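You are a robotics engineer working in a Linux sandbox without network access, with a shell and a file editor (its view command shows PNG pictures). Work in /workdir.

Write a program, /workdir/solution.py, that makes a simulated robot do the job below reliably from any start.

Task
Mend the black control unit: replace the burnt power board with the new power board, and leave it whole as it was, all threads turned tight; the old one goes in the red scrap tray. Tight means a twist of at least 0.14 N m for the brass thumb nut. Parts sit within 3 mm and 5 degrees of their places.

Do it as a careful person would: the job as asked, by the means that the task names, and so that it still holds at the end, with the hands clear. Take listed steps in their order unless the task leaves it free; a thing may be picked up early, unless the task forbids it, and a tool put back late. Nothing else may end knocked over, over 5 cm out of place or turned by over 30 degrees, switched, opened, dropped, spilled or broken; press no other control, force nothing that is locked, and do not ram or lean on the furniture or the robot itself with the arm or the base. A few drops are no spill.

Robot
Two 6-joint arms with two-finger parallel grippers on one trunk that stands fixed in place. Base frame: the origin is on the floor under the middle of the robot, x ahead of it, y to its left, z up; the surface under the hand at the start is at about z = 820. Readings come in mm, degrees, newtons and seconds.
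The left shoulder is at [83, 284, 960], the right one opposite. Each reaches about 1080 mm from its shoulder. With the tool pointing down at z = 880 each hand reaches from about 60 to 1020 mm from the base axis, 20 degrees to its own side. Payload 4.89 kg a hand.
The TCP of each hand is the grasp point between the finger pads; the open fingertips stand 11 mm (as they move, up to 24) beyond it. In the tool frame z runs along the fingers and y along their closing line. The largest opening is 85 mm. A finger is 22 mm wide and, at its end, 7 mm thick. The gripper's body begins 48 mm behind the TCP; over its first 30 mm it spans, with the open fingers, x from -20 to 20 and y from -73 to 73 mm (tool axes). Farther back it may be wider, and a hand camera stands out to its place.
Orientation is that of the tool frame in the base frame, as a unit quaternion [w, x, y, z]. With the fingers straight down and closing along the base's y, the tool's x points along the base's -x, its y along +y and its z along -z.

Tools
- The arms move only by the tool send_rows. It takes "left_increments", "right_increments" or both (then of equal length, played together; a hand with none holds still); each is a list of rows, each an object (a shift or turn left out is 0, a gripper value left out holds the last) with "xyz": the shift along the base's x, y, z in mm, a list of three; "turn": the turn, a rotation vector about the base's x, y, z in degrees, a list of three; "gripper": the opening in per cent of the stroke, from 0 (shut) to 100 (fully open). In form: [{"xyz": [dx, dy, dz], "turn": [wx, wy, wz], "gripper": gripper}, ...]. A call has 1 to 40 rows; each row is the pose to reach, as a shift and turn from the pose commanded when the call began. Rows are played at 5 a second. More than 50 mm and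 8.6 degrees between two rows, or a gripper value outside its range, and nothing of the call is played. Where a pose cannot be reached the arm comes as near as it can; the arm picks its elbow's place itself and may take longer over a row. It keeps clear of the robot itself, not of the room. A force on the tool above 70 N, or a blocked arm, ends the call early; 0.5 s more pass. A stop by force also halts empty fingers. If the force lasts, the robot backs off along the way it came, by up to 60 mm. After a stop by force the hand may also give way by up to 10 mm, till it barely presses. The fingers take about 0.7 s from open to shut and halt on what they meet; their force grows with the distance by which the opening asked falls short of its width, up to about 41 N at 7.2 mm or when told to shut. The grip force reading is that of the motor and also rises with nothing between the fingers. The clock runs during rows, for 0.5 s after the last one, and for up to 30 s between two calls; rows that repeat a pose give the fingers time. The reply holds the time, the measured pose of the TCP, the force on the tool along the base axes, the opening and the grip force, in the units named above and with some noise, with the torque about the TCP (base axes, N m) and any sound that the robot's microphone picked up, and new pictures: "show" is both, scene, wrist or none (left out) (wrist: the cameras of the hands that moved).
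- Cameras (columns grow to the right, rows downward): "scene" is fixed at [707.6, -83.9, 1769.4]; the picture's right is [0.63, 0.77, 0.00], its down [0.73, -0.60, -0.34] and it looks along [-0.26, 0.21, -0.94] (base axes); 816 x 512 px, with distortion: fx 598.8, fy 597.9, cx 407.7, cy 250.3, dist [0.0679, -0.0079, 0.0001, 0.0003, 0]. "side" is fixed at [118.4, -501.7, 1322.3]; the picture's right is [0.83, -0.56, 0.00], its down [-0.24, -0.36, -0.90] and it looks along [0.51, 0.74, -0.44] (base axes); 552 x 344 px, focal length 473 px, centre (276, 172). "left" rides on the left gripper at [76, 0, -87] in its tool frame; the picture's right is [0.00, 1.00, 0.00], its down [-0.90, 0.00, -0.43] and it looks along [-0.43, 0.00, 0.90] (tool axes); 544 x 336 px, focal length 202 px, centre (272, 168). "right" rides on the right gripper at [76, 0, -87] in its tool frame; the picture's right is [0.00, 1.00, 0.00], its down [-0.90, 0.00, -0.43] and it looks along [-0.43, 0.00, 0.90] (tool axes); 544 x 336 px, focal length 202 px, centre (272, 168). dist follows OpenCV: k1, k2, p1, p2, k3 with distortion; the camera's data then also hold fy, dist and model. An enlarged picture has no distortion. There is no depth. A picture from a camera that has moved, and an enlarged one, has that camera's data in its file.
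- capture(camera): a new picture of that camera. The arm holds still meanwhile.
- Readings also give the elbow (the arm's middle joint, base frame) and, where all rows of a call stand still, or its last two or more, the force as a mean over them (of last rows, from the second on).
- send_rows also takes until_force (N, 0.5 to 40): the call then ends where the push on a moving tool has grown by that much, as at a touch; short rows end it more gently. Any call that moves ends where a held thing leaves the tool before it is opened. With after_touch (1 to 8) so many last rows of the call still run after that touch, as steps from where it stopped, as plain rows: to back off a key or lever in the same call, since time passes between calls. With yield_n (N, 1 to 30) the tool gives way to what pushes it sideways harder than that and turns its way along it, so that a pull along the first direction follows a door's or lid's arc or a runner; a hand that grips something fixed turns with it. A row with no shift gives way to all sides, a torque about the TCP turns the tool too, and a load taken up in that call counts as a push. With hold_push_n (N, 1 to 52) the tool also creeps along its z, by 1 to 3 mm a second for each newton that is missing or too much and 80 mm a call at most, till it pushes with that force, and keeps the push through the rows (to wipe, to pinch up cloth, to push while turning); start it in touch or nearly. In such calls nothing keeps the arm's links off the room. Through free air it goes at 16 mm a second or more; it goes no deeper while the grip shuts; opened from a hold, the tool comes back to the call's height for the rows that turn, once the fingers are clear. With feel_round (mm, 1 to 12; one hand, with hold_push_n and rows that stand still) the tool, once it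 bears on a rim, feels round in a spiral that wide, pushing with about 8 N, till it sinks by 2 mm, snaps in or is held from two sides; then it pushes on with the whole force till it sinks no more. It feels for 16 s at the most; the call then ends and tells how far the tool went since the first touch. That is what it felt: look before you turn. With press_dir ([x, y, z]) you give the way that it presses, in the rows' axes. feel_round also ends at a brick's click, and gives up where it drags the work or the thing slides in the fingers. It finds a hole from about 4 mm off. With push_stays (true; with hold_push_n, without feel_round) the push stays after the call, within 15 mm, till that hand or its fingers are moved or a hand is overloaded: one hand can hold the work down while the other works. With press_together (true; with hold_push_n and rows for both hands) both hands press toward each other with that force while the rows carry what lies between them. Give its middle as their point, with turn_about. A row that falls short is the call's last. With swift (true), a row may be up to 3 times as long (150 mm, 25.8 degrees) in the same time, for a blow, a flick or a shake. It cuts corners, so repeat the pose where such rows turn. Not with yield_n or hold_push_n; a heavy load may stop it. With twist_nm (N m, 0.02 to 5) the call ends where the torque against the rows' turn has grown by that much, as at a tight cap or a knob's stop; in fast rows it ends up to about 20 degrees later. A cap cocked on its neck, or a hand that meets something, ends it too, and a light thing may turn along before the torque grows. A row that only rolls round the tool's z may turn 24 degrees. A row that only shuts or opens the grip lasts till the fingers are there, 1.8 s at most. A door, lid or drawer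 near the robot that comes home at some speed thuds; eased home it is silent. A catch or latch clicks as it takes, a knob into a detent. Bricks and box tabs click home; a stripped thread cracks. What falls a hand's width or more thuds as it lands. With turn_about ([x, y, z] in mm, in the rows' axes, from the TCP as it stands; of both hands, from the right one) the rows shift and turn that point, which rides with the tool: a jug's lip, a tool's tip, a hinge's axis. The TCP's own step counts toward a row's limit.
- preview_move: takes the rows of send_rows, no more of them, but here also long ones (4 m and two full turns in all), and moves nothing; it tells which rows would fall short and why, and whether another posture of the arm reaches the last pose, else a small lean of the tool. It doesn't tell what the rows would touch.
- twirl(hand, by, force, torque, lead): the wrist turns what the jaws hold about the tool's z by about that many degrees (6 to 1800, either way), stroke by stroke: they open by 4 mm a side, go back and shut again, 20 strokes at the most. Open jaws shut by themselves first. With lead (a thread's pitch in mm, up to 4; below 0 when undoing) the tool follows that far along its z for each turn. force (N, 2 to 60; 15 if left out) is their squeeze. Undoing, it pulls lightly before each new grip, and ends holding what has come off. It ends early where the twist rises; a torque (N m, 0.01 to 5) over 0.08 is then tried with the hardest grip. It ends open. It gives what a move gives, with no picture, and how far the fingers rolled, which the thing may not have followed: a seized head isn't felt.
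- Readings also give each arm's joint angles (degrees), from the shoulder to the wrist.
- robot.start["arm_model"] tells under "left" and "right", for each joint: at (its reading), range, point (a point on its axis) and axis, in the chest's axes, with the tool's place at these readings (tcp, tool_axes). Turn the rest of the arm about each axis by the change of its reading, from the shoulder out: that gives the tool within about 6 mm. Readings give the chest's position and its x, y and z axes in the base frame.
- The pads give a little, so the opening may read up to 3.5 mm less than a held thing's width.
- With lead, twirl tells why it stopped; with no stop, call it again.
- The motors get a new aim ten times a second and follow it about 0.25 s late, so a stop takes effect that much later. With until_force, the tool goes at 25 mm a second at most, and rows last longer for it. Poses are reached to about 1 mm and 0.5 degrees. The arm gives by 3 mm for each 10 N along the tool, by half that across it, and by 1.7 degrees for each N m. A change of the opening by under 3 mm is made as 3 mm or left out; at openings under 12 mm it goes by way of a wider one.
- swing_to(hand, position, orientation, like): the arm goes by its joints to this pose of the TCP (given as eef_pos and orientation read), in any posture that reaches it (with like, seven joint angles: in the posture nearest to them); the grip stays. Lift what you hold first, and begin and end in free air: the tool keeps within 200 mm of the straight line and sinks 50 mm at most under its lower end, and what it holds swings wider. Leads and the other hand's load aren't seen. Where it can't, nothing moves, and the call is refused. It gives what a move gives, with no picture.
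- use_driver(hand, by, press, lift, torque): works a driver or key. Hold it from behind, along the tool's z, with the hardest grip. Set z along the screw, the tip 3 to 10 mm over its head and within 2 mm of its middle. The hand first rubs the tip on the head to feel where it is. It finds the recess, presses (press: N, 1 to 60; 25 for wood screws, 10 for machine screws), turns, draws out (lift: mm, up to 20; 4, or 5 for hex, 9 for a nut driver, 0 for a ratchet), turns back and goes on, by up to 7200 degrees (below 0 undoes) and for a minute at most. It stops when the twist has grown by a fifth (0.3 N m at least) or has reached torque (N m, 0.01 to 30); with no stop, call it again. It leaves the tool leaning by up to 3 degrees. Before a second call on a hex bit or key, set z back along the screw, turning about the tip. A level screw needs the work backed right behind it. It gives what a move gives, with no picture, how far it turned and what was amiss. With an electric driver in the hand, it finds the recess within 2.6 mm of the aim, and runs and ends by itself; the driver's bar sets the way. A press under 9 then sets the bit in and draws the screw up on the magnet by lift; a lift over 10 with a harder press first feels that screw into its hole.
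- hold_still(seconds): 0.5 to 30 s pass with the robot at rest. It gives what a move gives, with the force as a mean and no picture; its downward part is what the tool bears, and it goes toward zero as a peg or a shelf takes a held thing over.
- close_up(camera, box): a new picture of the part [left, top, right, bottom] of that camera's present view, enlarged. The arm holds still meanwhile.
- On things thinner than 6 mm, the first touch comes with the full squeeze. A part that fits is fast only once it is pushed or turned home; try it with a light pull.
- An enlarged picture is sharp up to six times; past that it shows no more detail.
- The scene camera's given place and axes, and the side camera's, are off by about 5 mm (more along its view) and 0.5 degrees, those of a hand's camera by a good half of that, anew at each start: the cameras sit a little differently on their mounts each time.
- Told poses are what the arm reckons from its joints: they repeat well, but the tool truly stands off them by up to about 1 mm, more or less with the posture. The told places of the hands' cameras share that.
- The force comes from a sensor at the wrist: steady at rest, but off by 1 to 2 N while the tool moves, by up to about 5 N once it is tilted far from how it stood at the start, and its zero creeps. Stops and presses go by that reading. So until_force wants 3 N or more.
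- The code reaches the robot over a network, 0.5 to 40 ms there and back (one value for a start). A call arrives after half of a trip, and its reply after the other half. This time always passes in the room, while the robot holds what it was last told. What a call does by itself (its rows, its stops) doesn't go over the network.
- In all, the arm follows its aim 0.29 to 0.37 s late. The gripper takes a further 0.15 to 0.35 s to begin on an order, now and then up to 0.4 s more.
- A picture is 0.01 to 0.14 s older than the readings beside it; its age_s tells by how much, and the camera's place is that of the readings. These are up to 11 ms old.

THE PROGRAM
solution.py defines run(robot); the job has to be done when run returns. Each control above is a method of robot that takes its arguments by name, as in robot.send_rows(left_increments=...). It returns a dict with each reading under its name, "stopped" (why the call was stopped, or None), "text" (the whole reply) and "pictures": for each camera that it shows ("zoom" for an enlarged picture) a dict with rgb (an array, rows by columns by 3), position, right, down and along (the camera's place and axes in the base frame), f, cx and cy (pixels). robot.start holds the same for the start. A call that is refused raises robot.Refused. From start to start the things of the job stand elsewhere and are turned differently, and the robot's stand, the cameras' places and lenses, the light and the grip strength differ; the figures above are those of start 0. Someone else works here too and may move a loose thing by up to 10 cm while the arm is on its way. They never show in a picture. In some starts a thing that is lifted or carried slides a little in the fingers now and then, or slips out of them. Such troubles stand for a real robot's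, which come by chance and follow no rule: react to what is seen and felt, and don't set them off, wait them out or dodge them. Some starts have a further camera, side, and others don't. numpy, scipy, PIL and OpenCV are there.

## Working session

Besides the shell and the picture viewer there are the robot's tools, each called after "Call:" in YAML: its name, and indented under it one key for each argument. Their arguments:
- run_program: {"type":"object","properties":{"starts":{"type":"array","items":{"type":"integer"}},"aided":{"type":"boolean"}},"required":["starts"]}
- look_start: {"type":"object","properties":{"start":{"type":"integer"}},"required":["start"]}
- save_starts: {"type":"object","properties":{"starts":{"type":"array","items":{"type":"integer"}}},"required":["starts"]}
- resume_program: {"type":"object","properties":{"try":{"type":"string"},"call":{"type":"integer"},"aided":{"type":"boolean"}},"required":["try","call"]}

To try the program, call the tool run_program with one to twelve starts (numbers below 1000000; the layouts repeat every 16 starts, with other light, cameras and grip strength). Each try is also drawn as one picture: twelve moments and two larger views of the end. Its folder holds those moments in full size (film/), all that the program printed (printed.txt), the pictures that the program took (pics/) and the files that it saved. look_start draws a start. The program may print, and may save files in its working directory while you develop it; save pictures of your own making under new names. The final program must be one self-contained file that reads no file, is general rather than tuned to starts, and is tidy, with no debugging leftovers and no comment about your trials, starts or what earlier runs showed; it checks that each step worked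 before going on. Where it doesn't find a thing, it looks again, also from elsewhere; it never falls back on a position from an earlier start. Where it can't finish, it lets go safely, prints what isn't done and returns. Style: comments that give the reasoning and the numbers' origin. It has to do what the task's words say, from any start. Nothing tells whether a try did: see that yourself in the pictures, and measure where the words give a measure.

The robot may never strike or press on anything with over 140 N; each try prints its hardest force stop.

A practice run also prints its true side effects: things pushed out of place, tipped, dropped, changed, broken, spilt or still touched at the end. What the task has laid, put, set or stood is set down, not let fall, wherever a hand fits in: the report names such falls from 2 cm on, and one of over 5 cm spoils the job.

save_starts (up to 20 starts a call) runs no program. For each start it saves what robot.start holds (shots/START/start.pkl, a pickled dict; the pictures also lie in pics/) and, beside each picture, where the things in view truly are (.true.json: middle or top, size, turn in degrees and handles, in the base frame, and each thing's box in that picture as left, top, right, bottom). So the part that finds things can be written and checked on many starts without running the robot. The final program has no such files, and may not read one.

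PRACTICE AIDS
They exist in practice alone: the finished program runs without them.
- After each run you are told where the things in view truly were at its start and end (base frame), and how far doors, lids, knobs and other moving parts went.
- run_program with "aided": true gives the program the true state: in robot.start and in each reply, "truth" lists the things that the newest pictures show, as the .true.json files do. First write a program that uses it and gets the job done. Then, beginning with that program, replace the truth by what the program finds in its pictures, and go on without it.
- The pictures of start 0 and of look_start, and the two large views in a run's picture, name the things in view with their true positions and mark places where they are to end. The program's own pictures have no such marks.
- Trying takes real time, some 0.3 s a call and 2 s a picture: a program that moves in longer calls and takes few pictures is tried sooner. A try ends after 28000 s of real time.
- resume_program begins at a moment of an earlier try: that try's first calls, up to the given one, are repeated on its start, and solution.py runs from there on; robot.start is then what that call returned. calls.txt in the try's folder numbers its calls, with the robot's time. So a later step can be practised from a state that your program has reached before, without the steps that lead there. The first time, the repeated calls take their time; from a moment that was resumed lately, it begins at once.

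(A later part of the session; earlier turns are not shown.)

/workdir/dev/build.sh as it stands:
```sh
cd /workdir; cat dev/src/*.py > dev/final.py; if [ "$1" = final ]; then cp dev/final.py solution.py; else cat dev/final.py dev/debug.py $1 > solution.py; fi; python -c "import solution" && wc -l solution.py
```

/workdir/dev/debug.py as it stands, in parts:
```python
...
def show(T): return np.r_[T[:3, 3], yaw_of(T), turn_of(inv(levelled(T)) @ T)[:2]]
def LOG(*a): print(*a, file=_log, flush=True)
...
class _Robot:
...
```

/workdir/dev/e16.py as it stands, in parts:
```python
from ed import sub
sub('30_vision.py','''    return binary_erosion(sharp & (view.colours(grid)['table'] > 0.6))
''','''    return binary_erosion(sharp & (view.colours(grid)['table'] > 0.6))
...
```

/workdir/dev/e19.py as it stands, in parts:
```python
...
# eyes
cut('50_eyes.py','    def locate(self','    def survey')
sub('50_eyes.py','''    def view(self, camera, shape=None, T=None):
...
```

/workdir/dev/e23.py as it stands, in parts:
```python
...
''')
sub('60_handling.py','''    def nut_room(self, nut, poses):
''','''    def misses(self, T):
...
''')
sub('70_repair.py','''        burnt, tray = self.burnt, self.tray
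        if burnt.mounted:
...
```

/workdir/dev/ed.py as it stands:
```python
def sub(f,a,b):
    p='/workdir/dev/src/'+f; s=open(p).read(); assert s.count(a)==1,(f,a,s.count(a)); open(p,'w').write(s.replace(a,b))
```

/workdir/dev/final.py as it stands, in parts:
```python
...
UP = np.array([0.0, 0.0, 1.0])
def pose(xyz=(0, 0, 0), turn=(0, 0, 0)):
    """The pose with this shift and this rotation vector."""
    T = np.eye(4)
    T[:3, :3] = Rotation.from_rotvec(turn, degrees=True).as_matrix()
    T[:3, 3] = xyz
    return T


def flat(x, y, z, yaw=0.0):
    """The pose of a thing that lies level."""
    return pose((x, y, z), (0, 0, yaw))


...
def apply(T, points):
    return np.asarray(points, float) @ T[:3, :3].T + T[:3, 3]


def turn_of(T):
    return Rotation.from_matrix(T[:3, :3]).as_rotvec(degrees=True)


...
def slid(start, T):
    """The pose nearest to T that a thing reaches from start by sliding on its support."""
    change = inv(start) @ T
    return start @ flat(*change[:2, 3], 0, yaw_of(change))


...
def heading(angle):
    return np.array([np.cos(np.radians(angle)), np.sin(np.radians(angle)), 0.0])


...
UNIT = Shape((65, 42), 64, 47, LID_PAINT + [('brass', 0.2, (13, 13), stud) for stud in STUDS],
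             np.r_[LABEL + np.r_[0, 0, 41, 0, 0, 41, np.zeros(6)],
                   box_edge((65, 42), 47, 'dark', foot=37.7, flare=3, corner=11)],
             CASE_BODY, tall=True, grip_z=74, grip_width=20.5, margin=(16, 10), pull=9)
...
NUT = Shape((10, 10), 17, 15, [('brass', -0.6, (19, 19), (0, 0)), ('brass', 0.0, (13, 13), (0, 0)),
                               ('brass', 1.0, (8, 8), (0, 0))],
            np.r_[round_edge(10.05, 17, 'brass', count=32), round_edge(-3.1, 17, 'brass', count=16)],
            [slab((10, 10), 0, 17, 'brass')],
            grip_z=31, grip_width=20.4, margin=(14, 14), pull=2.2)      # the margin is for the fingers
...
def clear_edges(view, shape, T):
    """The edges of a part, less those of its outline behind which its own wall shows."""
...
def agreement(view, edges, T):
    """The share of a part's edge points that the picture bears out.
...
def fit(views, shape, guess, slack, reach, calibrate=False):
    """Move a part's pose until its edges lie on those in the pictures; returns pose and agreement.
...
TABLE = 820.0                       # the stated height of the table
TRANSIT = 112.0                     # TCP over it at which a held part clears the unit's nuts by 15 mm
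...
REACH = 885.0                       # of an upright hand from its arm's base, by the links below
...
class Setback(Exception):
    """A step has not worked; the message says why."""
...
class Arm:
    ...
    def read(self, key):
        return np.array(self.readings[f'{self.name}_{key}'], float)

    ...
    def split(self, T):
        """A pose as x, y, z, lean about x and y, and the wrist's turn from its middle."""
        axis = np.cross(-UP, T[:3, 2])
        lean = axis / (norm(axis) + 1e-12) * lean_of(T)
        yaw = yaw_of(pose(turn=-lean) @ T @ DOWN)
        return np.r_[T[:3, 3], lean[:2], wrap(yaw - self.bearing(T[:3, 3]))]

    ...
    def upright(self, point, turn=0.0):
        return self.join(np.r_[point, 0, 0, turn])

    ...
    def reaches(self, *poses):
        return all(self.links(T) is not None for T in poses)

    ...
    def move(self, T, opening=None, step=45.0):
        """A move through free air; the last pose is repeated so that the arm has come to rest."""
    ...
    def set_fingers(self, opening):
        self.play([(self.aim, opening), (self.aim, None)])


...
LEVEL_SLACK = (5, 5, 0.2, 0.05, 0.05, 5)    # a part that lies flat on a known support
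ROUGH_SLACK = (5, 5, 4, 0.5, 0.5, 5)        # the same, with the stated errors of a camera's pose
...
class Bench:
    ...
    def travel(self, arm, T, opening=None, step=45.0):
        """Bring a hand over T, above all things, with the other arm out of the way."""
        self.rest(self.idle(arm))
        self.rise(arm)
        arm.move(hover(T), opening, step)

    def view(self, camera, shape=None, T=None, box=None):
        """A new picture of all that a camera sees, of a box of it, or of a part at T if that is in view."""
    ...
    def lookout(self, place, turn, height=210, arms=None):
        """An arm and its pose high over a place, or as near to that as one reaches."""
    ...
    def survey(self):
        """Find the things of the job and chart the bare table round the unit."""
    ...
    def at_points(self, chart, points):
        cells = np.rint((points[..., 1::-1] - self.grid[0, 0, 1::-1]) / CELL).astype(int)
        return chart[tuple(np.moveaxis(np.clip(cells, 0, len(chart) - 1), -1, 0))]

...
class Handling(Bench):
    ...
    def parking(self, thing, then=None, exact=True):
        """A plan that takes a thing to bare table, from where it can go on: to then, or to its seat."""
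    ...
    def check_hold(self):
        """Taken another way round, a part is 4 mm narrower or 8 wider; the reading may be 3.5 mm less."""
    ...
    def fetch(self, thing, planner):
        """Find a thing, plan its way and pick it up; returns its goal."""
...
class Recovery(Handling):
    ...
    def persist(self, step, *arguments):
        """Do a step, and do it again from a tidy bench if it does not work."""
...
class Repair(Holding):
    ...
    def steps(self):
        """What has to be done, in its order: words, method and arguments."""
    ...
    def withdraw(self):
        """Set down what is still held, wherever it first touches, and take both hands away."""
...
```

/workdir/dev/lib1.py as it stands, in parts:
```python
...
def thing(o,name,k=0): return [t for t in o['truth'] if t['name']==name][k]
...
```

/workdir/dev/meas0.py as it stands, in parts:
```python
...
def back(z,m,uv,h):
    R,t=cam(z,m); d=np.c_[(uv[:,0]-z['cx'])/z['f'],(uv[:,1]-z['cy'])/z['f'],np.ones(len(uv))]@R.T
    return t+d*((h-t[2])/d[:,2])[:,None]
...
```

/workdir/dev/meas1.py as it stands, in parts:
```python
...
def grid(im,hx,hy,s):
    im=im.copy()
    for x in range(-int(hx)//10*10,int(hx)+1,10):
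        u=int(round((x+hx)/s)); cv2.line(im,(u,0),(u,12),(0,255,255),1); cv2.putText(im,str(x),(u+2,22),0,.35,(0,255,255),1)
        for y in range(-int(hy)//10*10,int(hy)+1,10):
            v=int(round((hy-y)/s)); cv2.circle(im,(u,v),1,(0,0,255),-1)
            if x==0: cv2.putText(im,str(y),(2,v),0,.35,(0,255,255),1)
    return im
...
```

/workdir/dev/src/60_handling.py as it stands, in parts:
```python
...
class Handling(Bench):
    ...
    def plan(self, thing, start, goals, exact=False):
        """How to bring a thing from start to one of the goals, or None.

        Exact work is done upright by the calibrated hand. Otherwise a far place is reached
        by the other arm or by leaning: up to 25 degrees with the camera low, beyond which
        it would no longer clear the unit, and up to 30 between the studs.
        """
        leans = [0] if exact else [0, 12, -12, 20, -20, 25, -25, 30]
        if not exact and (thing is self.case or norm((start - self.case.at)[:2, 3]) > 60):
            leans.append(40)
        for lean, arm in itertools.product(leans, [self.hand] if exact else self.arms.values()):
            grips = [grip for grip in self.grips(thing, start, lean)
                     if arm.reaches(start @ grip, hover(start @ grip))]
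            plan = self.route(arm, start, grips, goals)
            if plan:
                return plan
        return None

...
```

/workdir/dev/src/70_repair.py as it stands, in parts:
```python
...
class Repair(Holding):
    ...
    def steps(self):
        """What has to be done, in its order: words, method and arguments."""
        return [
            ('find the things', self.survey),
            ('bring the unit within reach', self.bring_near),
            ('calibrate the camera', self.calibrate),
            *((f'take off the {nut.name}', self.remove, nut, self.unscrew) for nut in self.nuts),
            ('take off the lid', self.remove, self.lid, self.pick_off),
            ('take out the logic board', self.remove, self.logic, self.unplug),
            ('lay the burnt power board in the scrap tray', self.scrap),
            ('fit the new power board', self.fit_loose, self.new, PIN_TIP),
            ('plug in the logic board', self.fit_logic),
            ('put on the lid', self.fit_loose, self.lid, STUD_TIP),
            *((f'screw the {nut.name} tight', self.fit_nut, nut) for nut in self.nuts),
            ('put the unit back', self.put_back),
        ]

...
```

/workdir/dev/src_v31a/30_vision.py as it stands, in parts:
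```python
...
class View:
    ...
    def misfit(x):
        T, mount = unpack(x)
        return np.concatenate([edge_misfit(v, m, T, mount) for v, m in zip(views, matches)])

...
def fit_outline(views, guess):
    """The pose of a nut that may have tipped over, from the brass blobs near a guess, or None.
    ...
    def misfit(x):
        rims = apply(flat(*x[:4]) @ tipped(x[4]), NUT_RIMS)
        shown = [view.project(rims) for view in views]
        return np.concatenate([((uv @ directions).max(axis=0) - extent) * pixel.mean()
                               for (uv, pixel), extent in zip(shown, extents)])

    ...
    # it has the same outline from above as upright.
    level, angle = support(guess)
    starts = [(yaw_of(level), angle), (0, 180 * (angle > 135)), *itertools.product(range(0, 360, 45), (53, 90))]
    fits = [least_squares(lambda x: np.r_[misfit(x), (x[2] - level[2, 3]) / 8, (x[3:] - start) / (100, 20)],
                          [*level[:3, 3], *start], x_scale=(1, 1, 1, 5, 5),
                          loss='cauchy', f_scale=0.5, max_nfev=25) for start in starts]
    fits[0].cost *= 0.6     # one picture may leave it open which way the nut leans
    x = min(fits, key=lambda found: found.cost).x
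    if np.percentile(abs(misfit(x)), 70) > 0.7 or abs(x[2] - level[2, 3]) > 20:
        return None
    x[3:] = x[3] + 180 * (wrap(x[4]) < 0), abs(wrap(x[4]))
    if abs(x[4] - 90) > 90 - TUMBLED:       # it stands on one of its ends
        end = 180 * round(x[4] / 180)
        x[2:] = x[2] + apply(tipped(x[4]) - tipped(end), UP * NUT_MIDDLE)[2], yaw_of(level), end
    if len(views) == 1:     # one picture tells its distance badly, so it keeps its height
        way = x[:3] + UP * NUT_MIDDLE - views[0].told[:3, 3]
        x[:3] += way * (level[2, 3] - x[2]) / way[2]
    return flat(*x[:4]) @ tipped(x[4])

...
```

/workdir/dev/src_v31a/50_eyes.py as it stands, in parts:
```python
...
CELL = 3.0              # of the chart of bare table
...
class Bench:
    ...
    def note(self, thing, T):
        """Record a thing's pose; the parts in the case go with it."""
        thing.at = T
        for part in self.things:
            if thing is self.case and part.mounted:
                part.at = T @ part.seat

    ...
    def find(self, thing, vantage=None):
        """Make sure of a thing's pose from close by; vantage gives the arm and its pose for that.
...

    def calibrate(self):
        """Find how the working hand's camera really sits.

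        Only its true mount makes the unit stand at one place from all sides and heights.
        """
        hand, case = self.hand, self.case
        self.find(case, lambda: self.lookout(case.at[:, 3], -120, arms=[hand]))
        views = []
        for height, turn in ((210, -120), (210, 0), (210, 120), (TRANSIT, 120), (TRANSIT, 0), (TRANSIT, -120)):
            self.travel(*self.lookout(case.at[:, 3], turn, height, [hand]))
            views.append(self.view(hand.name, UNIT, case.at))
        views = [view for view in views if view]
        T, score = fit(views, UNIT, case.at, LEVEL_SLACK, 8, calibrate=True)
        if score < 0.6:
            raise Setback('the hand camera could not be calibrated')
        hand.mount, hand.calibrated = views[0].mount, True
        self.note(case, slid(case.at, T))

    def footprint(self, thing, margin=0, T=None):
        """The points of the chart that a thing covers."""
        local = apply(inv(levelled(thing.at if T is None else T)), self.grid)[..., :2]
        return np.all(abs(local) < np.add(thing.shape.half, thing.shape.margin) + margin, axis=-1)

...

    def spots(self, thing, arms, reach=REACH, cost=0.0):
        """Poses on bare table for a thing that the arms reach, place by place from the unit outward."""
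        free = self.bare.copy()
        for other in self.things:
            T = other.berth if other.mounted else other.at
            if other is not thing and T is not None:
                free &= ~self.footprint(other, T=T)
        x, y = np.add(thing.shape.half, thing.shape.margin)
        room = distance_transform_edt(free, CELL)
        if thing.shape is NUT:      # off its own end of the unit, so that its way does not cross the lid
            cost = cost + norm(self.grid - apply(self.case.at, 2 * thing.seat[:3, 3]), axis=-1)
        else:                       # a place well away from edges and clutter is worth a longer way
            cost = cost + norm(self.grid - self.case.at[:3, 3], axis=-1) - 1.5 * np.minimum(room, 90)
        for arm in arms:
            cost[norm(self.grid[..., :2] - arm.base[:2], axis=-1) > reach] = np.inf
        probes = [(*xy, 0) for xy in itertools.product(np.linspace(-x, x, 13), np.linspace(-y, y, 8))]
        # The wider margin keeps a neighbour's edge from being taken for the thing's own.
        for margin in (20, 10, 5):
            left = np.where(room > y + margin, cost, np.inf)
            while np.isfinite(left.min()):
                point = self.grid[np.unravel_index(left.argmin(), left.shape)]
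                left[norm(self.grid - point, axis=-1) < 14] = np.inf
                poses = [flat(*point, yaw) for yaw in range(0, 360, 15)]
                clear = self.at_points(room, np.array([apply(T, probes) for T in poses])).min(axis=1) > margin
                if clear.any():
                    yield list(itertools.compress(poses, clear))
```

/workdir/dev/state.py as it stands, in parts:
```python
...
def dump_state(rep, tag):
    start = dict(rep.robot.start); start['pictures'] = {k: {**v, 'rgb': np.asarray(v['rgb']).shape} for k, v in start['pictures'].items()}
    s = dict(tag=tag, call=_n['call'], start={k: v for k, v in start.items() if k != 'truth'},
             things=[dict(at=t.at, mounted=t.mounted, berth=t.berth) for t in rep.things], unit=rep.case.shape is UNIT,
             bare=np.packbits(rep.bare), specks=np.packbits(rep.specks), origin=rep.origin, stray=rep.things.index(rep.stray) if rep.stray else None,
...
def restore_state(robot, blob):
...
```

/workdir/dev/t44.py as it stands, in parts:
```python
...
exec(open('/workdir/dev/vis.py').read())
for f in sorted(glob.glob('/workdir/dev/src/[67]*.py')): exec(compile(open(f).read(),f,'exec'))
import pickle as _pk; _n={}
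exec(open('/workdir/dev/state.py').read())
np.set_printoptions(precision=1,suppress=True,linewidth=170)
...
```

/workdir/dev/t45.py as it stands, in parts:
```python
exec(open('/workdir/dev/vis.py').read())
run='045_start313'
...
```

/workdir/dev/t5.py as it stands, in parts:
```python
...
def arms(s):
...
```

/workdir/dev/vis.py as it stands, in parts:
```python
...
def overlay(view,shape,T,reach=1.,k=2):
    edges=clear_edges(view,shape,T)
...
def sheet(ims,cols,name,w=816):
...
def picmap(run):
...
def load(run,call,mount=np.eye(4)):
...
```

View /workdir/dev/a.png

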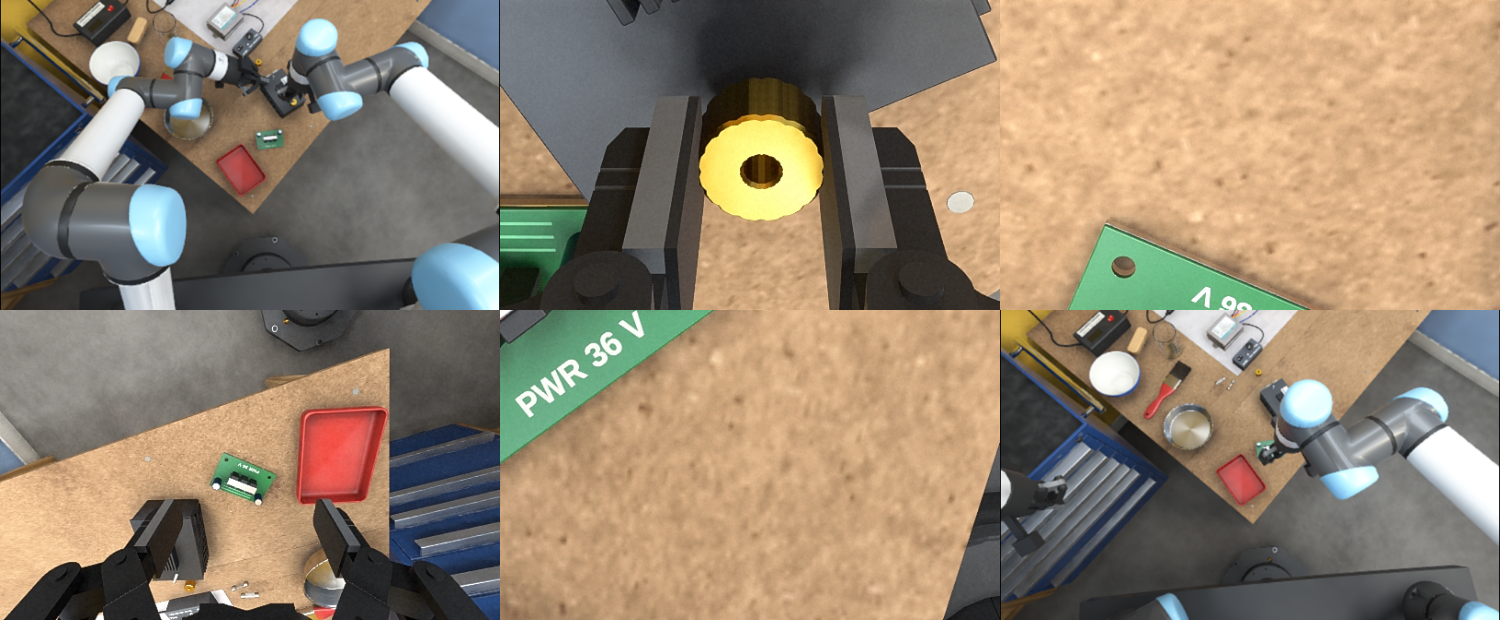

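```bash
cd /workdir/dev; cp -r src src_v31; cat > t46.py <<'E'
import glob,pickle,sys,time,base64,re,json,os
exec(open('/workdir/dev/vis.py').read())
for f in sorted(glob.glob('/workdir/dev/src/[67]*.py')): exec(compile(open(f).read(),f,'exec'))
import pickle as _pk; _n={}
exec(open('/workdir/dev/state.py').read())
class R:
    class Refused(Exception): pass
seen={}
for f in sorted(glob.glob('/workdir/runs/*/states.pkl')):
    seen[int(f.split('start')[1].split('/')[0])%16]=f
print(sorted(seen))
ims=[]
for k,f in sorted(seen.items()):
    st=pickle.load(open(f,'rb')); rep=restore_state(R(),base64.b64encode(st[min(st)]))
    for t in (rep.lid,rep.logic,*rep.nuts): t.mounted=True
    rep.note(rep.case,rep.case.at)
    old=[n.berth for n in rep.nuts]
    for n in rep.nuts: n.berth=None
    for n in rep.nuts: n.berth=next(rep.spots(n,[rep.hand]),[None])[0]
    im=np.dstack([np.uint8(rep.bare)*110]*3)
    if hasattr(rep,'inland'): d=rep.inland(); im[...,0]+=np.uint8(np.minimum(d,140))
    im=cv2.resize(im,None,fx=2,fy=2,interpolation=0)
    px=lambda p: tuple(np.int32((np.asarray(p)[:2]-rep.grid[0,0,:2])/CELL*2))
    for t in (rep.case,rep.tray,rep.new,rep.lid,rep.logic):
        T=t.berth if t.mounted else t.at
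        if T is not None: cv2.polylines(im,[np.int32([px(p) for p in apply(T,[(a*t.shape.half[0],b*t.shape.half[1],0) for a,b in ((1,1),(1,-1),(-1,-1),(-1,1))])])],True,(255,255,255),1)
    for n,o in zip(rep.nuts,old):
        if o is not None: cv2.line(im,px(n.at[:3,3]),px(o[:3,3]),(0,0,255),3)
        cv2.line(im,px(n.at[:3,3]),px(n.berth[:3,3]),(0,255,0),2)
    c=px(rep.case.at[:3,3]); im=np.pad(im,((200,200),(200,200),(0,0)))[c[1]+10:c[1]+390,c[0]+10:c[0]+390].copy(); cv2.putText(im,str(k),(3,18),0,.6,(255,255,255),2); ims.append(im)
while len(ims)%4: ims.append(ims[0]*0)
cv2.imwrite('a.png',np.vstack([np.hstack(ims[i:i+4]) for i in range(0,len(ims),4)]))
E
python - <<'E'
from ed import sub
sub('50_eyes.py', '''    def spots(self, thing, arms, reach=REACH, cost=0.0):
''', '''    def inland(self):
        """How far each point of the chart lies within the table's edges."""
        patches = label(self.bare)[0]
        top = np.argwhere(patches == np.bincount(patches[self.bare]).argmax())
        hull = cv2.fillConvexPoly(np.zeros(patches.shape, np.uint8), cv2.convexHull(np.int32(top[:, ::-1])), 1)
        return distance_transform_edt(hull, CELL)

    def spots(self, thing, arms, reach=REACH, cost=0.0):
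''')
sub('50_eyes.py', '''        if thing.shape is NUT:      # off its own end of the unit, so that its way does not cross the lid
            cost = cost + norm(self.grid - apply(self.case.at, 2 * thing.seat[:3, 3]), axis=-1)
''', '''        if thing.shape is NUT:      # off its own end of the unit, but a nut may roll, so not near the edge
            end = apply(self.case.at, 2 * thing.seat[:3, 3])
            cost = cost + norm(self.grid - end, axis=-1) - 1.5 * np.minimum(self.inland(), 150)
''')
E
python t46.py
```

```text
[1, 2, 3, 4, 5, 6, 7, 8, 9, 10, 11, 12, 13, 14, 15]
```

View /workdir/dev/a.png

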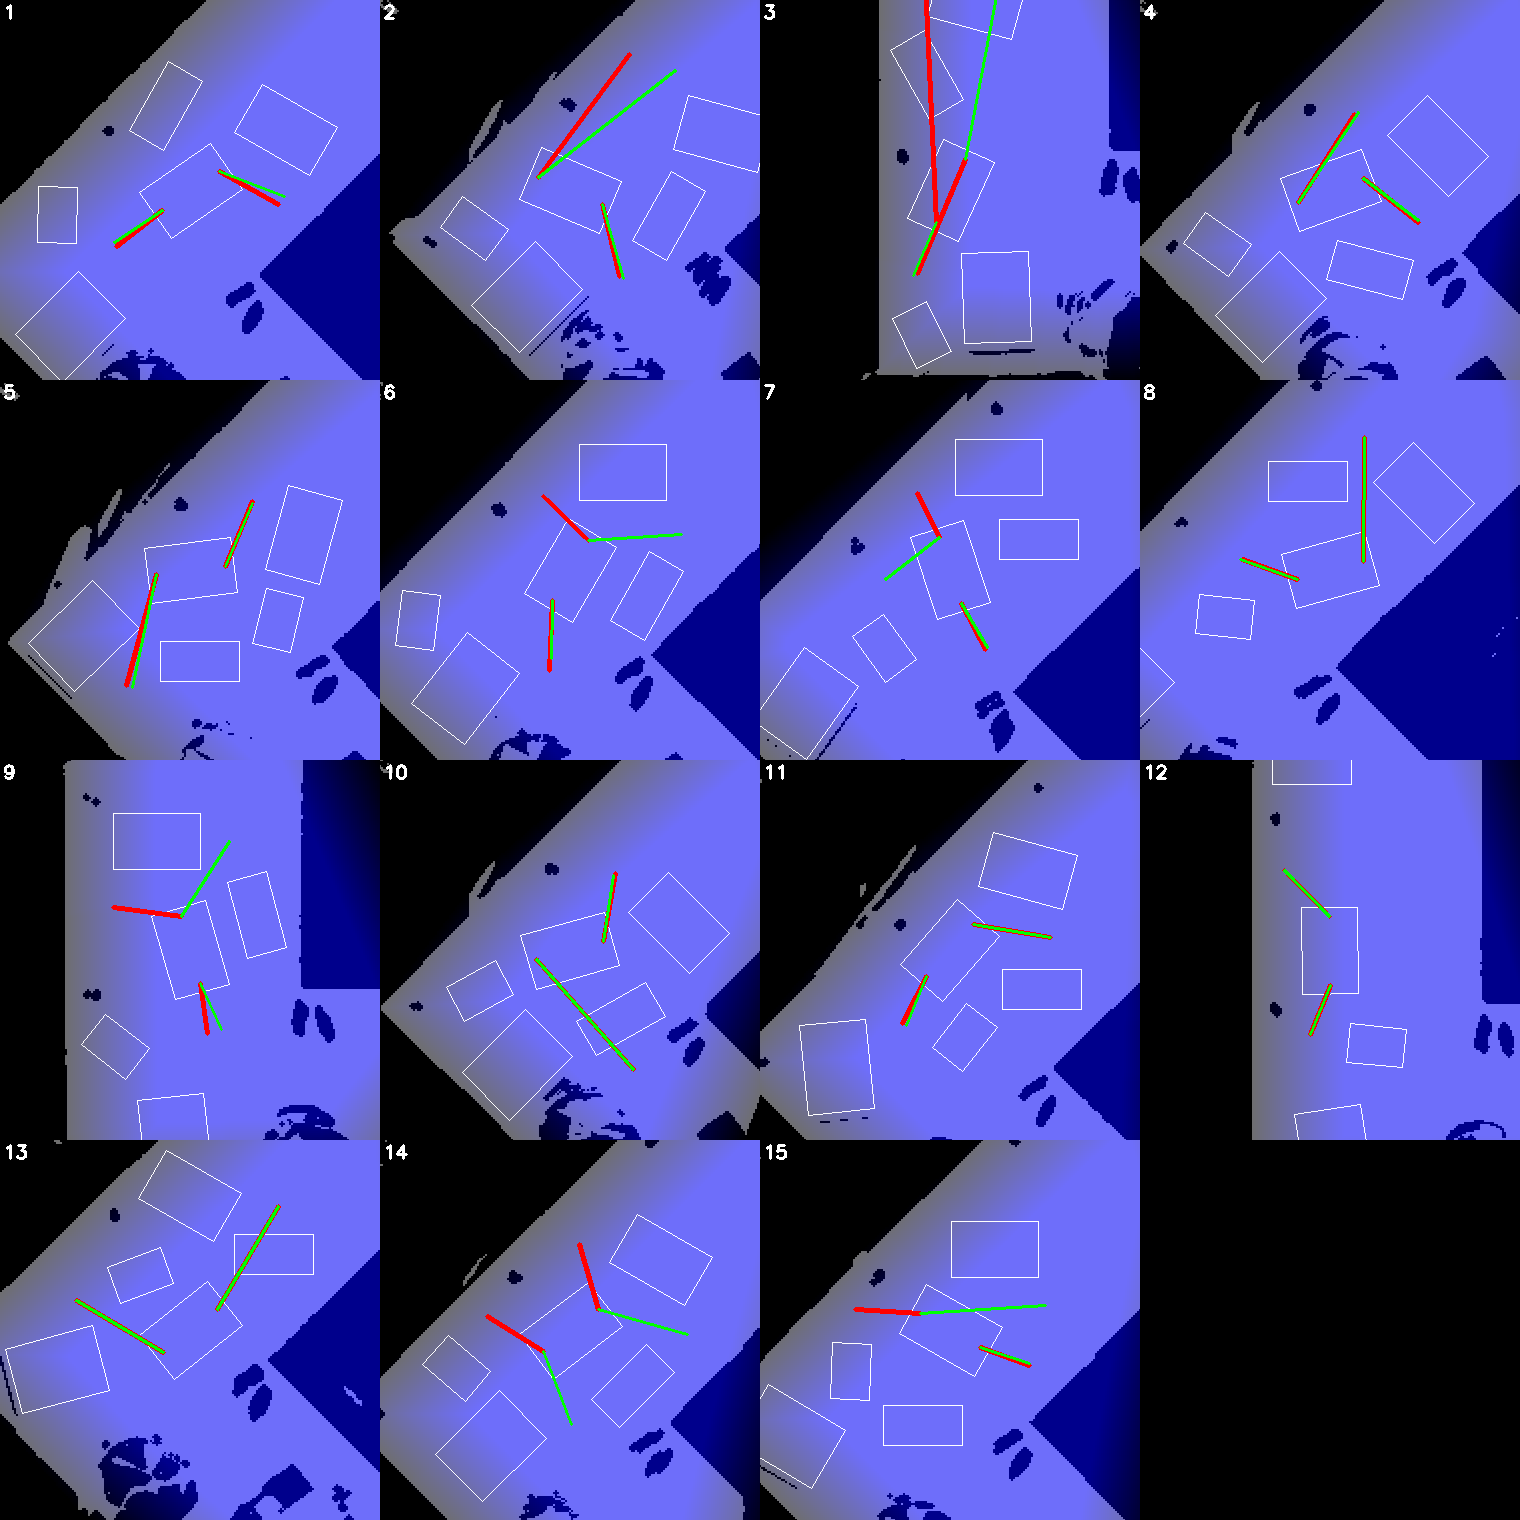

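```bash
cd /workdir/dev; cat > x_cal.py <<'E'
def run(robot):
    rep = Repair(_Robot(robot)); rep.survey(); arm = rep.helper
    print('base', arm.base)
    for thing in (rep.case, rep.new, rep.tray):
        views = []; back = []
        for height, turn in ((210, -120), (210, 0), (210, 120), (TRANSIT, 120), (TRANSIT, 0), (TRANSIT, -120)):
            rep.travel(*rep.lookout(thing.at[:, 3], turn, height, [arm])); back.append(round(norm((arm.aim - thing.at)[:2, 3])))
            views.append(rep.view(arm.name, thing.shape, thing.at))
        views = [v for v in views if v]
        T, q = fit(views, thing.shape, thing.at, LEVEL_SLACK, 8, calibrate=True); M = views[0].mount
        print(thing.name[:7], 'back', back[0], back[3], 'n', len(views), 'q %.2f' % q, M[:3, 3].round(1), turn_of(M), show(T)[:2].round(1))
E
sh build.sh dev/x_cal.py
```

```text
2390 solution.py
```

Call:
run_program:
  starts: [313,316,323,311]

```text
start 313: the program ran to its end; ended at 61 s after 61 calls; force stops 0; side effects: none; picture: runs/046_start313/film.png
truly, at the start (base frame, mm): control unit case middle [747.0, -153.0, 850.0], turned -106.0 degrees; new power board middle [646.0, -1.0, 831.0], turned 38.0 degrees; control unit lid middle [749.0, -147.0, 870.0], turned -106.0 degrees; brass thumb nut middle [764.0, -97.0, 875.0], turned -106.0 degrees; brass thumb nut middle [735.0, -197.0, 875.0], turned -106.0 degrees; ctl scrap top [735.0, 141.0, 824.0], turned -96.0 degrees; red scrap tray middle [735.0, 141.0, 831.0], turned -96.0 degrees
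truly, at the end (base frame, mm): control unit case middle [747.0, -153.0, 850.0], turned -106.0 degrees; new power board middle [646.0, -1.0, 831.0], turned 38.0 degrees; control unit lid middle [749.0, -147.0, 870.0], turned -106.0 degrees; brass thumb nut middle [764.0, -97.0, 875.0], turned -106.0 degrees; brass thumb nut middle [735.0, -197.0, 875.0], turned -106.0 degrees; ctl scrap top [735.0, 141.0, 824.0], turned -96.0 degrees; red scrap tray middle [735.0, 141.0, 831.0], turned -96.0 degrees; steel parts dish middle [910.0, 150.0, 841.0], turned -90.0 degrees; clear glass fuse middle [914.0, -49.0, 825.0], turned -78.0 degrees; smoky glass fuse middle [950.0, -39.0, 825.0], turned -104.0 degrees; power lock switch middle [943.0, -132.0, 853.0], turned to -13.0 degrees (shut -13.0, open 13.0); soft paint brush middle [1060.0, 100.0, 828.0], turned -82.0 degrees; test throttle box middle [940.0, -165.0, 834.0], turned -90.0 degrees; throttle knob middle [943.0, -180.0, 860.0], turned to 0.0 degrees (shut 0.0, open 230.0); lab beaker middle [1150.0, -20.0, 867.0], turned -90.0 degrees; spare motor controller middle [1050.0, -180.0, 838.0], turned -90.0 degrees
truly, parts that move: throttle knob turns from 0 (shut) to 230 (open) degrees: 0 at the start, 0 to 0 on the way, 0 at the end; power lock switch turns from -13 (shut) to 13 (open) degrees: -13 at the start, -13 to -13 on the way, -13 at the end
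base [ 59.9 419.9 960. ]
control back 40 10 n 6 q 0.86 [-0.6  1.6 12.7] [ 0.04  0.31 -0.39] [ 750.5 -147.4]
new pow back 0 0 n 6 q 0.37 [-0.7 -4.9  9.1] [-0.21  0.15  0.01] [647.7  -7.6]
scrap t back 0 0 n 6 q 0.00 [ 1.5 -0.7  8. ] [-0.6  -0.23 -0.14] [735.1 125.5]

start 316: the program ran to its end; ended at 59 s after 57 calls; force stops 0; side effects: none; picture: runs/046_start316/film.png
truly, at the start (base frame, mm): control unit case middle [905.0, -175.0, 850.0], turned -63.0 degrees; new power board middle [960.0, -21.0, 831.0], turned 6.0 degrees; control unit lid middle [902.0, -169.0, 870.0], turned -63.0 degrees; brass thumb nut middle [878.0, -123.0, 875.0], turned -63.0 degrees; brass thumb nut middle [926.0, -215.0, 875.0], turned -63.0 degrees; ctl scrap top [897.0, 141.0, 824.0], turned 81.0 degrees; red scrap tray middle [897.0, 141.0, 831.0], turned 81.0 degrees
truly, at the end (base frame, mm): control unit case middle [905.0, -175.0, 850.0], turned -63.0 degrees; new power board middle [960.0, -21.0, 831.0], turned 6.0 degrees; control unit lid middle [902.0, -169.0, 870.0], turned -63.0 degrees; brass thumb nut middle [878.0, -123.0, 875.0], turned -63.0 degrees; brass thumb nut middle [926.0, -215.0, 875.0], turned -63.0 degrees; ctl scrap top [897.0, 141.0, 824.0], turned 81.0 degrees; red scrap tray middle [897.0, 141.0, 831.0], turned 81.0 degrees; steel parts dish middle [1110.0, 150.0, 841.0], turned -90.0 degrees; clear glass fuse middle [1114.0, -49.0, 825.0], turned -78.0 degrees; smoky glass fuse middle [1150.0, -39.0, 825.0], turned -104.0 degrees; power lock switch middle [1143.0, -132.0, 853.0], turned to -13.0 degrees (shut -13.0, open 13.0); soft paint brush middle [1260.0, 100.0, 828.0], turned -82.0 degrees; test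 throttle box middle [1140.0, -165.0, 834.0], turned -90.0 degrees; throttle knob middle [1143.0, -180.0, 860.0], turned to 0.0 degrees (shut 0.0, open 230.0)
truly, parts that move: throttle knob turns from 0 (shut) to 230 (open) degrees: 0 at the start, 0 to 0 on the way, 0 at the end; power lock switch turns from -13 (shut) to 13 (open) degrees: -13 at the start, -13 to -13 on the way, -13 at the end
base [ 60.1 419.9 960. ]
control back 180 150 n 4 q 0.64 [ 1.1 -0.1  1.2] [0.02 0.39 0.06] [ 900.4 -168.6]
new pow back 150 110 n 6 q 0.93 [ 1.  -0.7  1. ] [-0.05  0.39  0.11] [958.4 -20.8]
scrap t back 20 0 n 6 q 0.78 [-0.5 -1.1 -1.4] [-0.42  0.43  0.92] [894.5 141.3]

start 323: the program ran to its end; ended at 60 s after 61 calls; force stops 0; side effects: none; picture: runs/046_start323/film.png
truly, at the start (base frame, mm): control unit case middle [833.0, -84.0, 850.0], turned -65.0 degrees; new power board middle [786.0, 139.0, 831.0], turned -116.0 degrees; control unit lid middle [830.0, -78.0, 870.0], turned -65.0 degrees; brass thumb nut middle [808.0, -31.0, 875.0], turned -65.0 degrees; brass thumb nut middle [852.0, -125.0, 875.0], turned -65.0 degrees; ctl scrap top [900.0, 89.0, 824.0], turned -92.0 degrees
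truly, at the end (base frame, mm): control unit case middle [833.0, -84.0, 850.0], turned -65.0 degrees; new power board middle [786.0, 139.0, 831.0], turned -116.0 degrees; control unit lid middle [830.0, -78.0, 870.0], turned -65.0 degrees; brass thumb nut middle [808.0, -31.0, 875.0], turned -65.0 degrees; brass thumb nut middle [852.0, -125.0, 875.0], turned -65.0 degrees; ctl scrap top [900.0, 89.0, 824.0], turned -92.0 degrees; red scrap tray middle [900.0, 89.0, 831.0], turned -92.0 degrees; steel parts dish middle [1060.0, 100.0, 841.0], turned -90.0 degrees; clear glass fuse middle [1064.0, -99.0, 825.0], turned -78.0 degrees; smoky glass fuse middle [1100.0, -89.0, 825.0], turned -104.0 degrees; soft paint brush middle [1210.0, 50.0, 828.0], turned -82.0 degrees; power lock switch middle [1093.0, -182.0, 853.0], turned to -13.0 degrees (shut -13.0, open 13.0); test throttle box middle [1090.0, -215.0, 834.0], turned -90.0 degrees; throttle knob middle [1093.0, -230.0, 860.0], turned to 0.0 degrees (shut 0.0, open 230.0)
truly, parts that move: power lock switch turns from -13 (shut) to 13 (open) degrees: -13 at the start, -13 to -13 on the way, -13 at the end; throttle knob turns from 0 (shut) to 230 (open) degrees: 0 at the start, 0 to 0 on the way, 0 at the end
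base [ 59.9 420.  960. ]
control back 70 30 n 6 q 0.80 [-0.1 -1.   2.6] [0.31 0.03 0.03] [828.5 -78.9]
new pow back 0 0 n 6 q 0.09 [-0.2 -1.8  2. ] [ 0.14  0.03 -0.  ] [775.6 142.8]
scrap t back 40 10 n 6 q 0.84 [-2.5 -1.2  0.2] [-0.03  0.56 -0.19] [898.3  88.9]

start 311: the program ran to its end; ended at 61 s after 61 calls; force stops 0; side effects: none; picture: runs/046_start311/film.png
truly, at the start (base frame, mm): control unit case middle [694.0, -164.0, 850.0], turned -108.0 degrees; new power board middle [598.0, -33.0, 831.0], turned -126.0 degrees; control unit lid middle [696.0, -157.0, 870.0], turned -108.0 degrees; brass thumb nut middle [711.0, -108.0, 875.0], turned -108.0 degrees; brass thumb nut middle [680.0, -207.0, 875.0], turned -108.0 degrees; ctl scrap top [482.0, 52.0, 824.0], turned -54.0 degrees; red scrap tray middle [482.0, 52.0, 831.0], turned -54.0 degrees; steel parts dish middle [608.0, 184.0, 841.0], turned -45.0 degrees; clear glass fuse middle [751.0, 47.0, 825.0], turned -33.0 degrees; smoky glass fuse middle [770.0, 79.0, 825.0], turned -59.0 degrees
truly, at the end (base frame, mm): control unit case middle [694.0, -164.0, 850.0], turned -108.0 degrees; new power board middle [598.0, -33.0, 831.0], turned -126.0 degrees; control unit lid middle [696.0, -157.0, 870.0], turned -108.0 degrees; brass thumb nut middle [711.0, -108.0, 875.0], turned -108.0 degrees; brass thumb nut middle [680.0, -207.0, 875.0], turned -108.0 degrees; ctl scrap top [482.0, 52.0, 824.0], turned -54.0 degrees; red scrap tray middle [482.0, 52.0, 831.0], turned -54.0 degrees; steel parts dish middle [608.0, 184.0, 841.0], turned -45.0 degrees; clear glass fuse middle [751.0, 47.0, 825.0], turned -33.0 degrees; smoky glass fuse middle [770.0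, 79.0, 825.0], turned -59.0 degrees; soft paint brush middle [749.0, 255.0, 828.0], turned -37.0 degrees; power lock switch middle [830.0, 9.0, 853.0], turned to -13.0 degrees (shut -13.0, open 13.0); test throttle box middle [852.0, -17.0, 834.0], turned -45.0 degrees; throttle knob middle [865.0, -26.0, 860.0], turned to 0.0 degrees (shut 0.0, open 230.0)
truly, parts that move: throttle knob turns from 0 (shut) to 230 (open) degrees: 0 at the start, 0 to 0 on the way, 0 at the end; power lock switch turns from -13 (shut) to 13 (open) degrees: -13 at the start, -13 to -13 on the way, -13 at the end
base [ 60.  420.1 960. ]
control back 0 0 n 6 q 0.86 [-1.5 -0.5  1.3] [0.12 0.34 0.17] [ 693.8 -157.5]
new pow back 0 0 n 6 q 0.94 [-1.4 -1.1  0.6] [0.04 0.32 0.19] [596.7 -32.6]
scrap t back 0 0 n 6 q 0.93 [-1.   0.7  0.5] [0.14 0.16 0.25] [480.6  52.6]
```

```bash
cd /workdir/dev; cat > t45.py <<'E'
exec(open('/workdir/dev/vis.py').read())
run='045_start330'
m=picmap(run)
print([(c,round(load(run,c).told[2,3]),round(load(run,c).f)) for c in m if c<130])
E
python t45.py
```

```text
[(2, 1726, 582), (3, 1726, 2359), (4, 1726, 582), (5, 1726, 3424), (6, 1726, 582), (7, 1726, 2455), (9, 1067, 367), (10, 1067, 202), (11, 1067, 350), (13, 1067, 367), (15, 1117, 202), (17, 1117, 202), (19, 1117, 202), (21, 1117, 202), (23, 1117, 202), (25, 1117, 202), (26, 1726, 582), (28, 1019, 367), (30, 1118, 672), (32, 1118, 672), (34, 1117, 441), (36, 1117, 447), (38, 1019, 300), (40, 1019, 295), (42, 1019, 453), (44, 1117, 659), (46, 1117, 666), (48, 1118, 441), (50, 1117, 450), (52, 1018, 302), (54, 1018, 294), (56, 1019, 456), (58, 1019, 359), (66, 1019, 289), (79, 992, 849), (89, 1068, 1208), (90, 1068, 202), (92, 1057, 1208), (94, 1057, 1208), (96, 1057, 1208), (98, 1067, 1208), (100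, 1057, 1212), (101, 1057, 1212), (102, 1057, 202), (104, 1057, 1208), (105, 1057, 1208), (106, 1057, 202), (108, 1057, 1212), (109, 1057, 1212), (110, 1057, 202), (112, 1019, 1212), (117, 934, 1151), (122, 1019, 1151), (129, 1019, 1208)]
```

```bash
cd /workdir/dev; cat > t45.py <<'E'
exec(open('/workdir/dev/vis.py').read())
run='045_start330'
for c0,cs in ((30,(32,34,36,38,40,42)),(44,(46,48,50,52,54,56))):
    G,q=fit([load(run,c0)],UNIT,flat(587,-70,820,-16),ROUGH_SLACK,6); G=slid(flat(587,-70,820,-16),G); print('guess',show(G),q)
    vs=[load(run,c) for c in cs]; T=G
    for i in range(2):
        T,q=fit(vs,UNIT,T,LEVEL_SLACK,8,calibrate=True); M=vs[0].mount; print(show(T),round(q,2),M[:3,3],turn_of(M),[round(agreement(v,clear_edges(v,UNIT,T),T),2) for v in vs])
sheet([overlay(v,UNIT,T,k=1) for v in vs],3,'a.png',500)
E
python t45.py
```

```text
guess [586.91 -71.09 820.   -15.29   0.     0.  ] 0.8214285714285714
[588.79 -70.33 820.03 -15.08  -0.01  -0.01] 0.6 [ 3.11 -3.19  3.52] [-0.52 -0.33 -0.28] [np.float64(0.0), np.float64(0.35), np.float64(0.73), np.float64(0.78), np.float64(0.84), np.float64(0.76)]
[588.83 -70.35 820.05 -15.1   -0.    -0.01] 0.57 [ 3.09 -3.56  3.47] [-0.63 -0.32 -0.26] [np.float64(0.0), np.float64(0.3), np.float64(0.76), np.float64(0.78), np.float64(0.84), np.float64(0.76)]
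guess [587.13 -70.62 820.   -15.18   0.     0.  ] 0.8214285714285714
[588.72 -70.72 820.03 -15.08   0.02  -0.04] 0.69 [ 3.12 -0.16  3.71] [ 0.32 -0.28 -0.18] [np.float64(0.84), np.float64(0.93), np.float64(0.68), np.float64(0.54), np.float64(0.36), np.float64(0.79)]
[588.74 -70.71 820.06 -15.13   0.05  -0.06] 0.73 [ 3.13 -1.21  3.35] [ 0.08 -0.28 -0.17] [np.float64(0.84), np.float64(0.93), np.float64(0.73), np.float64(0.78), np.float64(0.36), np.float64(0.76)]
```

View /workdir/dev/a.png

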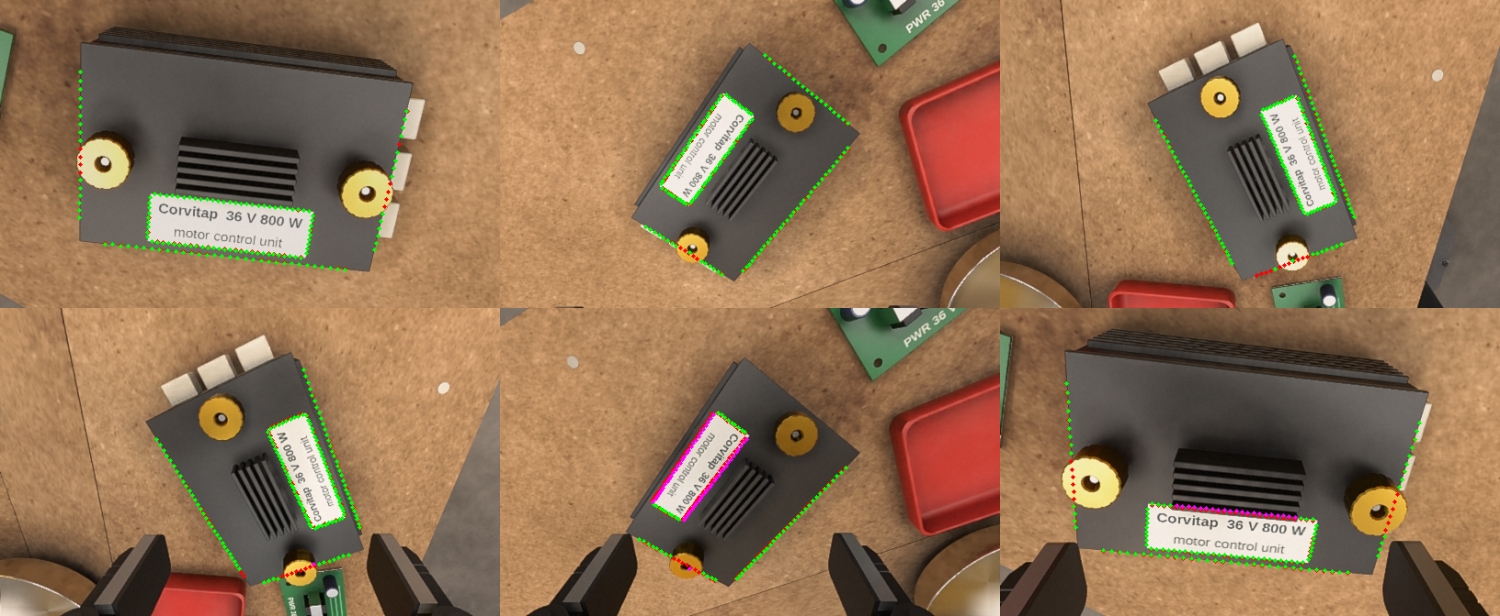

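```bash
cd /workdir/dev; python - <<'E'
from ed import sub
s=open('src/50_eyes.py').read()
a=s.index('    def calibrate(self):'); b=s.index('    def footprint(')
s=s[:a]+'''    def fit_mount(self, arm, sure):
        """Find how a hand's camera really sits, from the unit's edges; tells if that share of them agrees.

        Only its true mount makes the unit stand at one place from all sides and heights.
        """
        case, views = self.case, []
        for height, turn in ((210, -120), (210, 0), (210, 120), (TRANSIT, 120), (TRANSIT, 0), (TRANSIT, -120)):
            self.travel(*self.lookout(case.at[:, 3], turn, height, [arm]))
            views.append(self.view(arm.name, UNIT, case.at))
        views = [view for view in views if view]
        T, score = fit(views, UNIT, case.at, LEVEL_SLACK, 8, calibrate=True)
        if score > sure:
            arm.mount, arm.calibrated = views[0].mount, True
            self.note(case, slid(case.at, T))
        return score > sure

    def calibrate(self):
        """Only the working hand cannot do without; the other one may have to look from farther off."""
        self.find(self.case, lambda: self.lookout(self.case.at[:, 3], -120, arms=[self.hand]))
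        if not self.fit_mount(self.hand, 0.6):
            raise Setback('the hand camera could not be calibrated')
        self.fit_mount(self.helper, 0.45)

'''+s[b:]
open('src/50_eyes.py','w').write(s)
sub('70_repair.py',"'calibrate the camera'","'calibrate the cameras'")
sub('60_handling.py',"Exact work is done upright by the calibrated hand.","Exact work is done upright by the working hand.")
sub('30_vision.py','''    if np.percentile(abs(misfit(x)), 70) > 0.7 or abs(x[2] - level[2, 3]) > 20:
        return None
''','''    # Each picture is shifted by the error of the hand's pose, so the blob's shape is judged apart from that.
    errors = misfit(x).reshape(len(views), -1)
    shifts = errors @ np.linalg.pinv(directions)
    if (np.percentile(abs(errors - shifts @ directions), 70) > 0.7 or abs(shifts).max() > 3
            or abs(x[2] - level[2, 3]) > 20):
        return None
''')
E
cat > t45.py <<'E'
exec(open('/workdir/dev/vis.py').read())
run='045_start313'
for M in (pose((-.6,1.6,12.7),(.04,.31,-.39)),np.eye(4)):
  for cs in ((352,356,360),(366,370,374)):
    vs=[load(run,c,M) for c in cs]; across=[];ends=[]
    for v in vs:
        T,q=fit([v],NUT,flat(858,16,820),LEVEL_SLACK,6); top=apply(T,UP*NUT.face); way=top-v.told[:3,3]
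        across.append(np.eye(3)-np.outer(way,way)/(way@way)); ends.append(across[-1]@top)
    p=np.linalg.solve(sum(across),sum(ends)); print(p,round(q,2),[round(norm(a@p-e),2) for a,e in zip(across,ends)],end=' ')
    R=fit_outline(vs,pose(p-top)@T); print(None if R is None else show(R))
E
python t45.py; awk 'length>112 {print FILENAME": "FNR": "length}' src/*.py
```

```text
[859.75  15.   834.82] 0.86 [np.float64(0.02), np.float64(0.02), np.float64(0.02)] [859.69  15.16 821.96  -0.26   0.     0.  ]
[859.81  15.17 834.89] 0.84 [np.float64(0.1), np.float64(0.05), np.float64(0.14)] [859.72  15.34 821.98  -0.35   0.     0.  ]
[860.99  13.25 825.  ] 0.56 [np.float64(0.43), np.float64(0.45), np.float64(0.44)] None
[861.04  13.36 824.9 ] 0.48 [np.float64(0.36), np.float64(0.49), np.float64(0.4)] None
```

```bash
cd /workdir/dev; ls x_*.py; for f in x_*.py; do [ $(wc -c < $f) -lt 4000 ] && grep -l -i "nuts" $f; done; cat > x_nutdrop.py <<'E'
def nut_drop(rep, nut, rng, where):
    done = []
    def step():
        if done: return
        rep.fetch(nut, lambda: rep.parking(nut)); arm, grip = rep.load.arm, rep.load.grip
        room = distance_transform_edt(rep.bare & ~rep.footprint(rep.case) & ~rep.footprint(rep.tray) & ~rep.footprint(rep.new), CELL); inland = rep.inland()
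        best = None
        for _ in range(3000):
            p = rep.case.at[:3, 3] + rng.uniform(70, 260) * heading(rng.uniform(0, 360)); T = arm.upright(np.r_[p[:2], TABLE + TRANSIT], 0)
            if not arm.reaches(T) or rep.at_points(room, p) < 15 or rep.at_points(inland, p) < 110: continue
            merit = norm((p - arm.base)[:2]) if where == 'far' else rng.uniform()
            if best is None or merit > best[0]: best = merit, T
        T = best[1] @ pose(turn=(0, rng.uniform(-12, 12), 0)); T = T if arm.reaches(T) else best[1]
        rep.travel(arm, T, step=30); rep.check_hold(); arm.set_fingers(32); arm.set_fingers(0); done.append(1)
        LOG('DROP', _n['call'], nut.name, T[:3, 3])
        rep.load, rep.stray = None, nut; rep.note(nut, flat(*T[:2, 3], TABLE)); arm.move(arm.aim); dump_state(rep, 'dropped ' + nut.name)
        raise Setback('.')
    rep.persist(step); LOG('RECOVERED', _n['call'], nut.name, nut.mounted)
def run(robot):
    rep = Repair(_Robot(robot)); rng = np.random.default_rng(int(np.asarray(robot.start['pictures']['scene']['rgb']).sum()))
    try:
        for words, *step in rep.steps()[:4]: rep.persist(*step)
        print([(a.calibrated, a.mount[:3, 3].round(1).tolist()) for a in rep.arms.values()])
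        for where in ('far', 'any', 'far', 'any', 'far'): nut_drop(rep, rep.nuts[0], rng, where)
        rep.persist(rep.fit_nut, rep.nuts[0]); print('Done')
    except (Setback, robot.Refused) as e:
        print('Stopped', e)
    rep.withdraw()
E
sh build.sh "dev/state.py dev/x_nutdrop.py"
```

```text
x_cal.py
x_drop.py
x_res.py
x_survey.py
2457 solution.py
```

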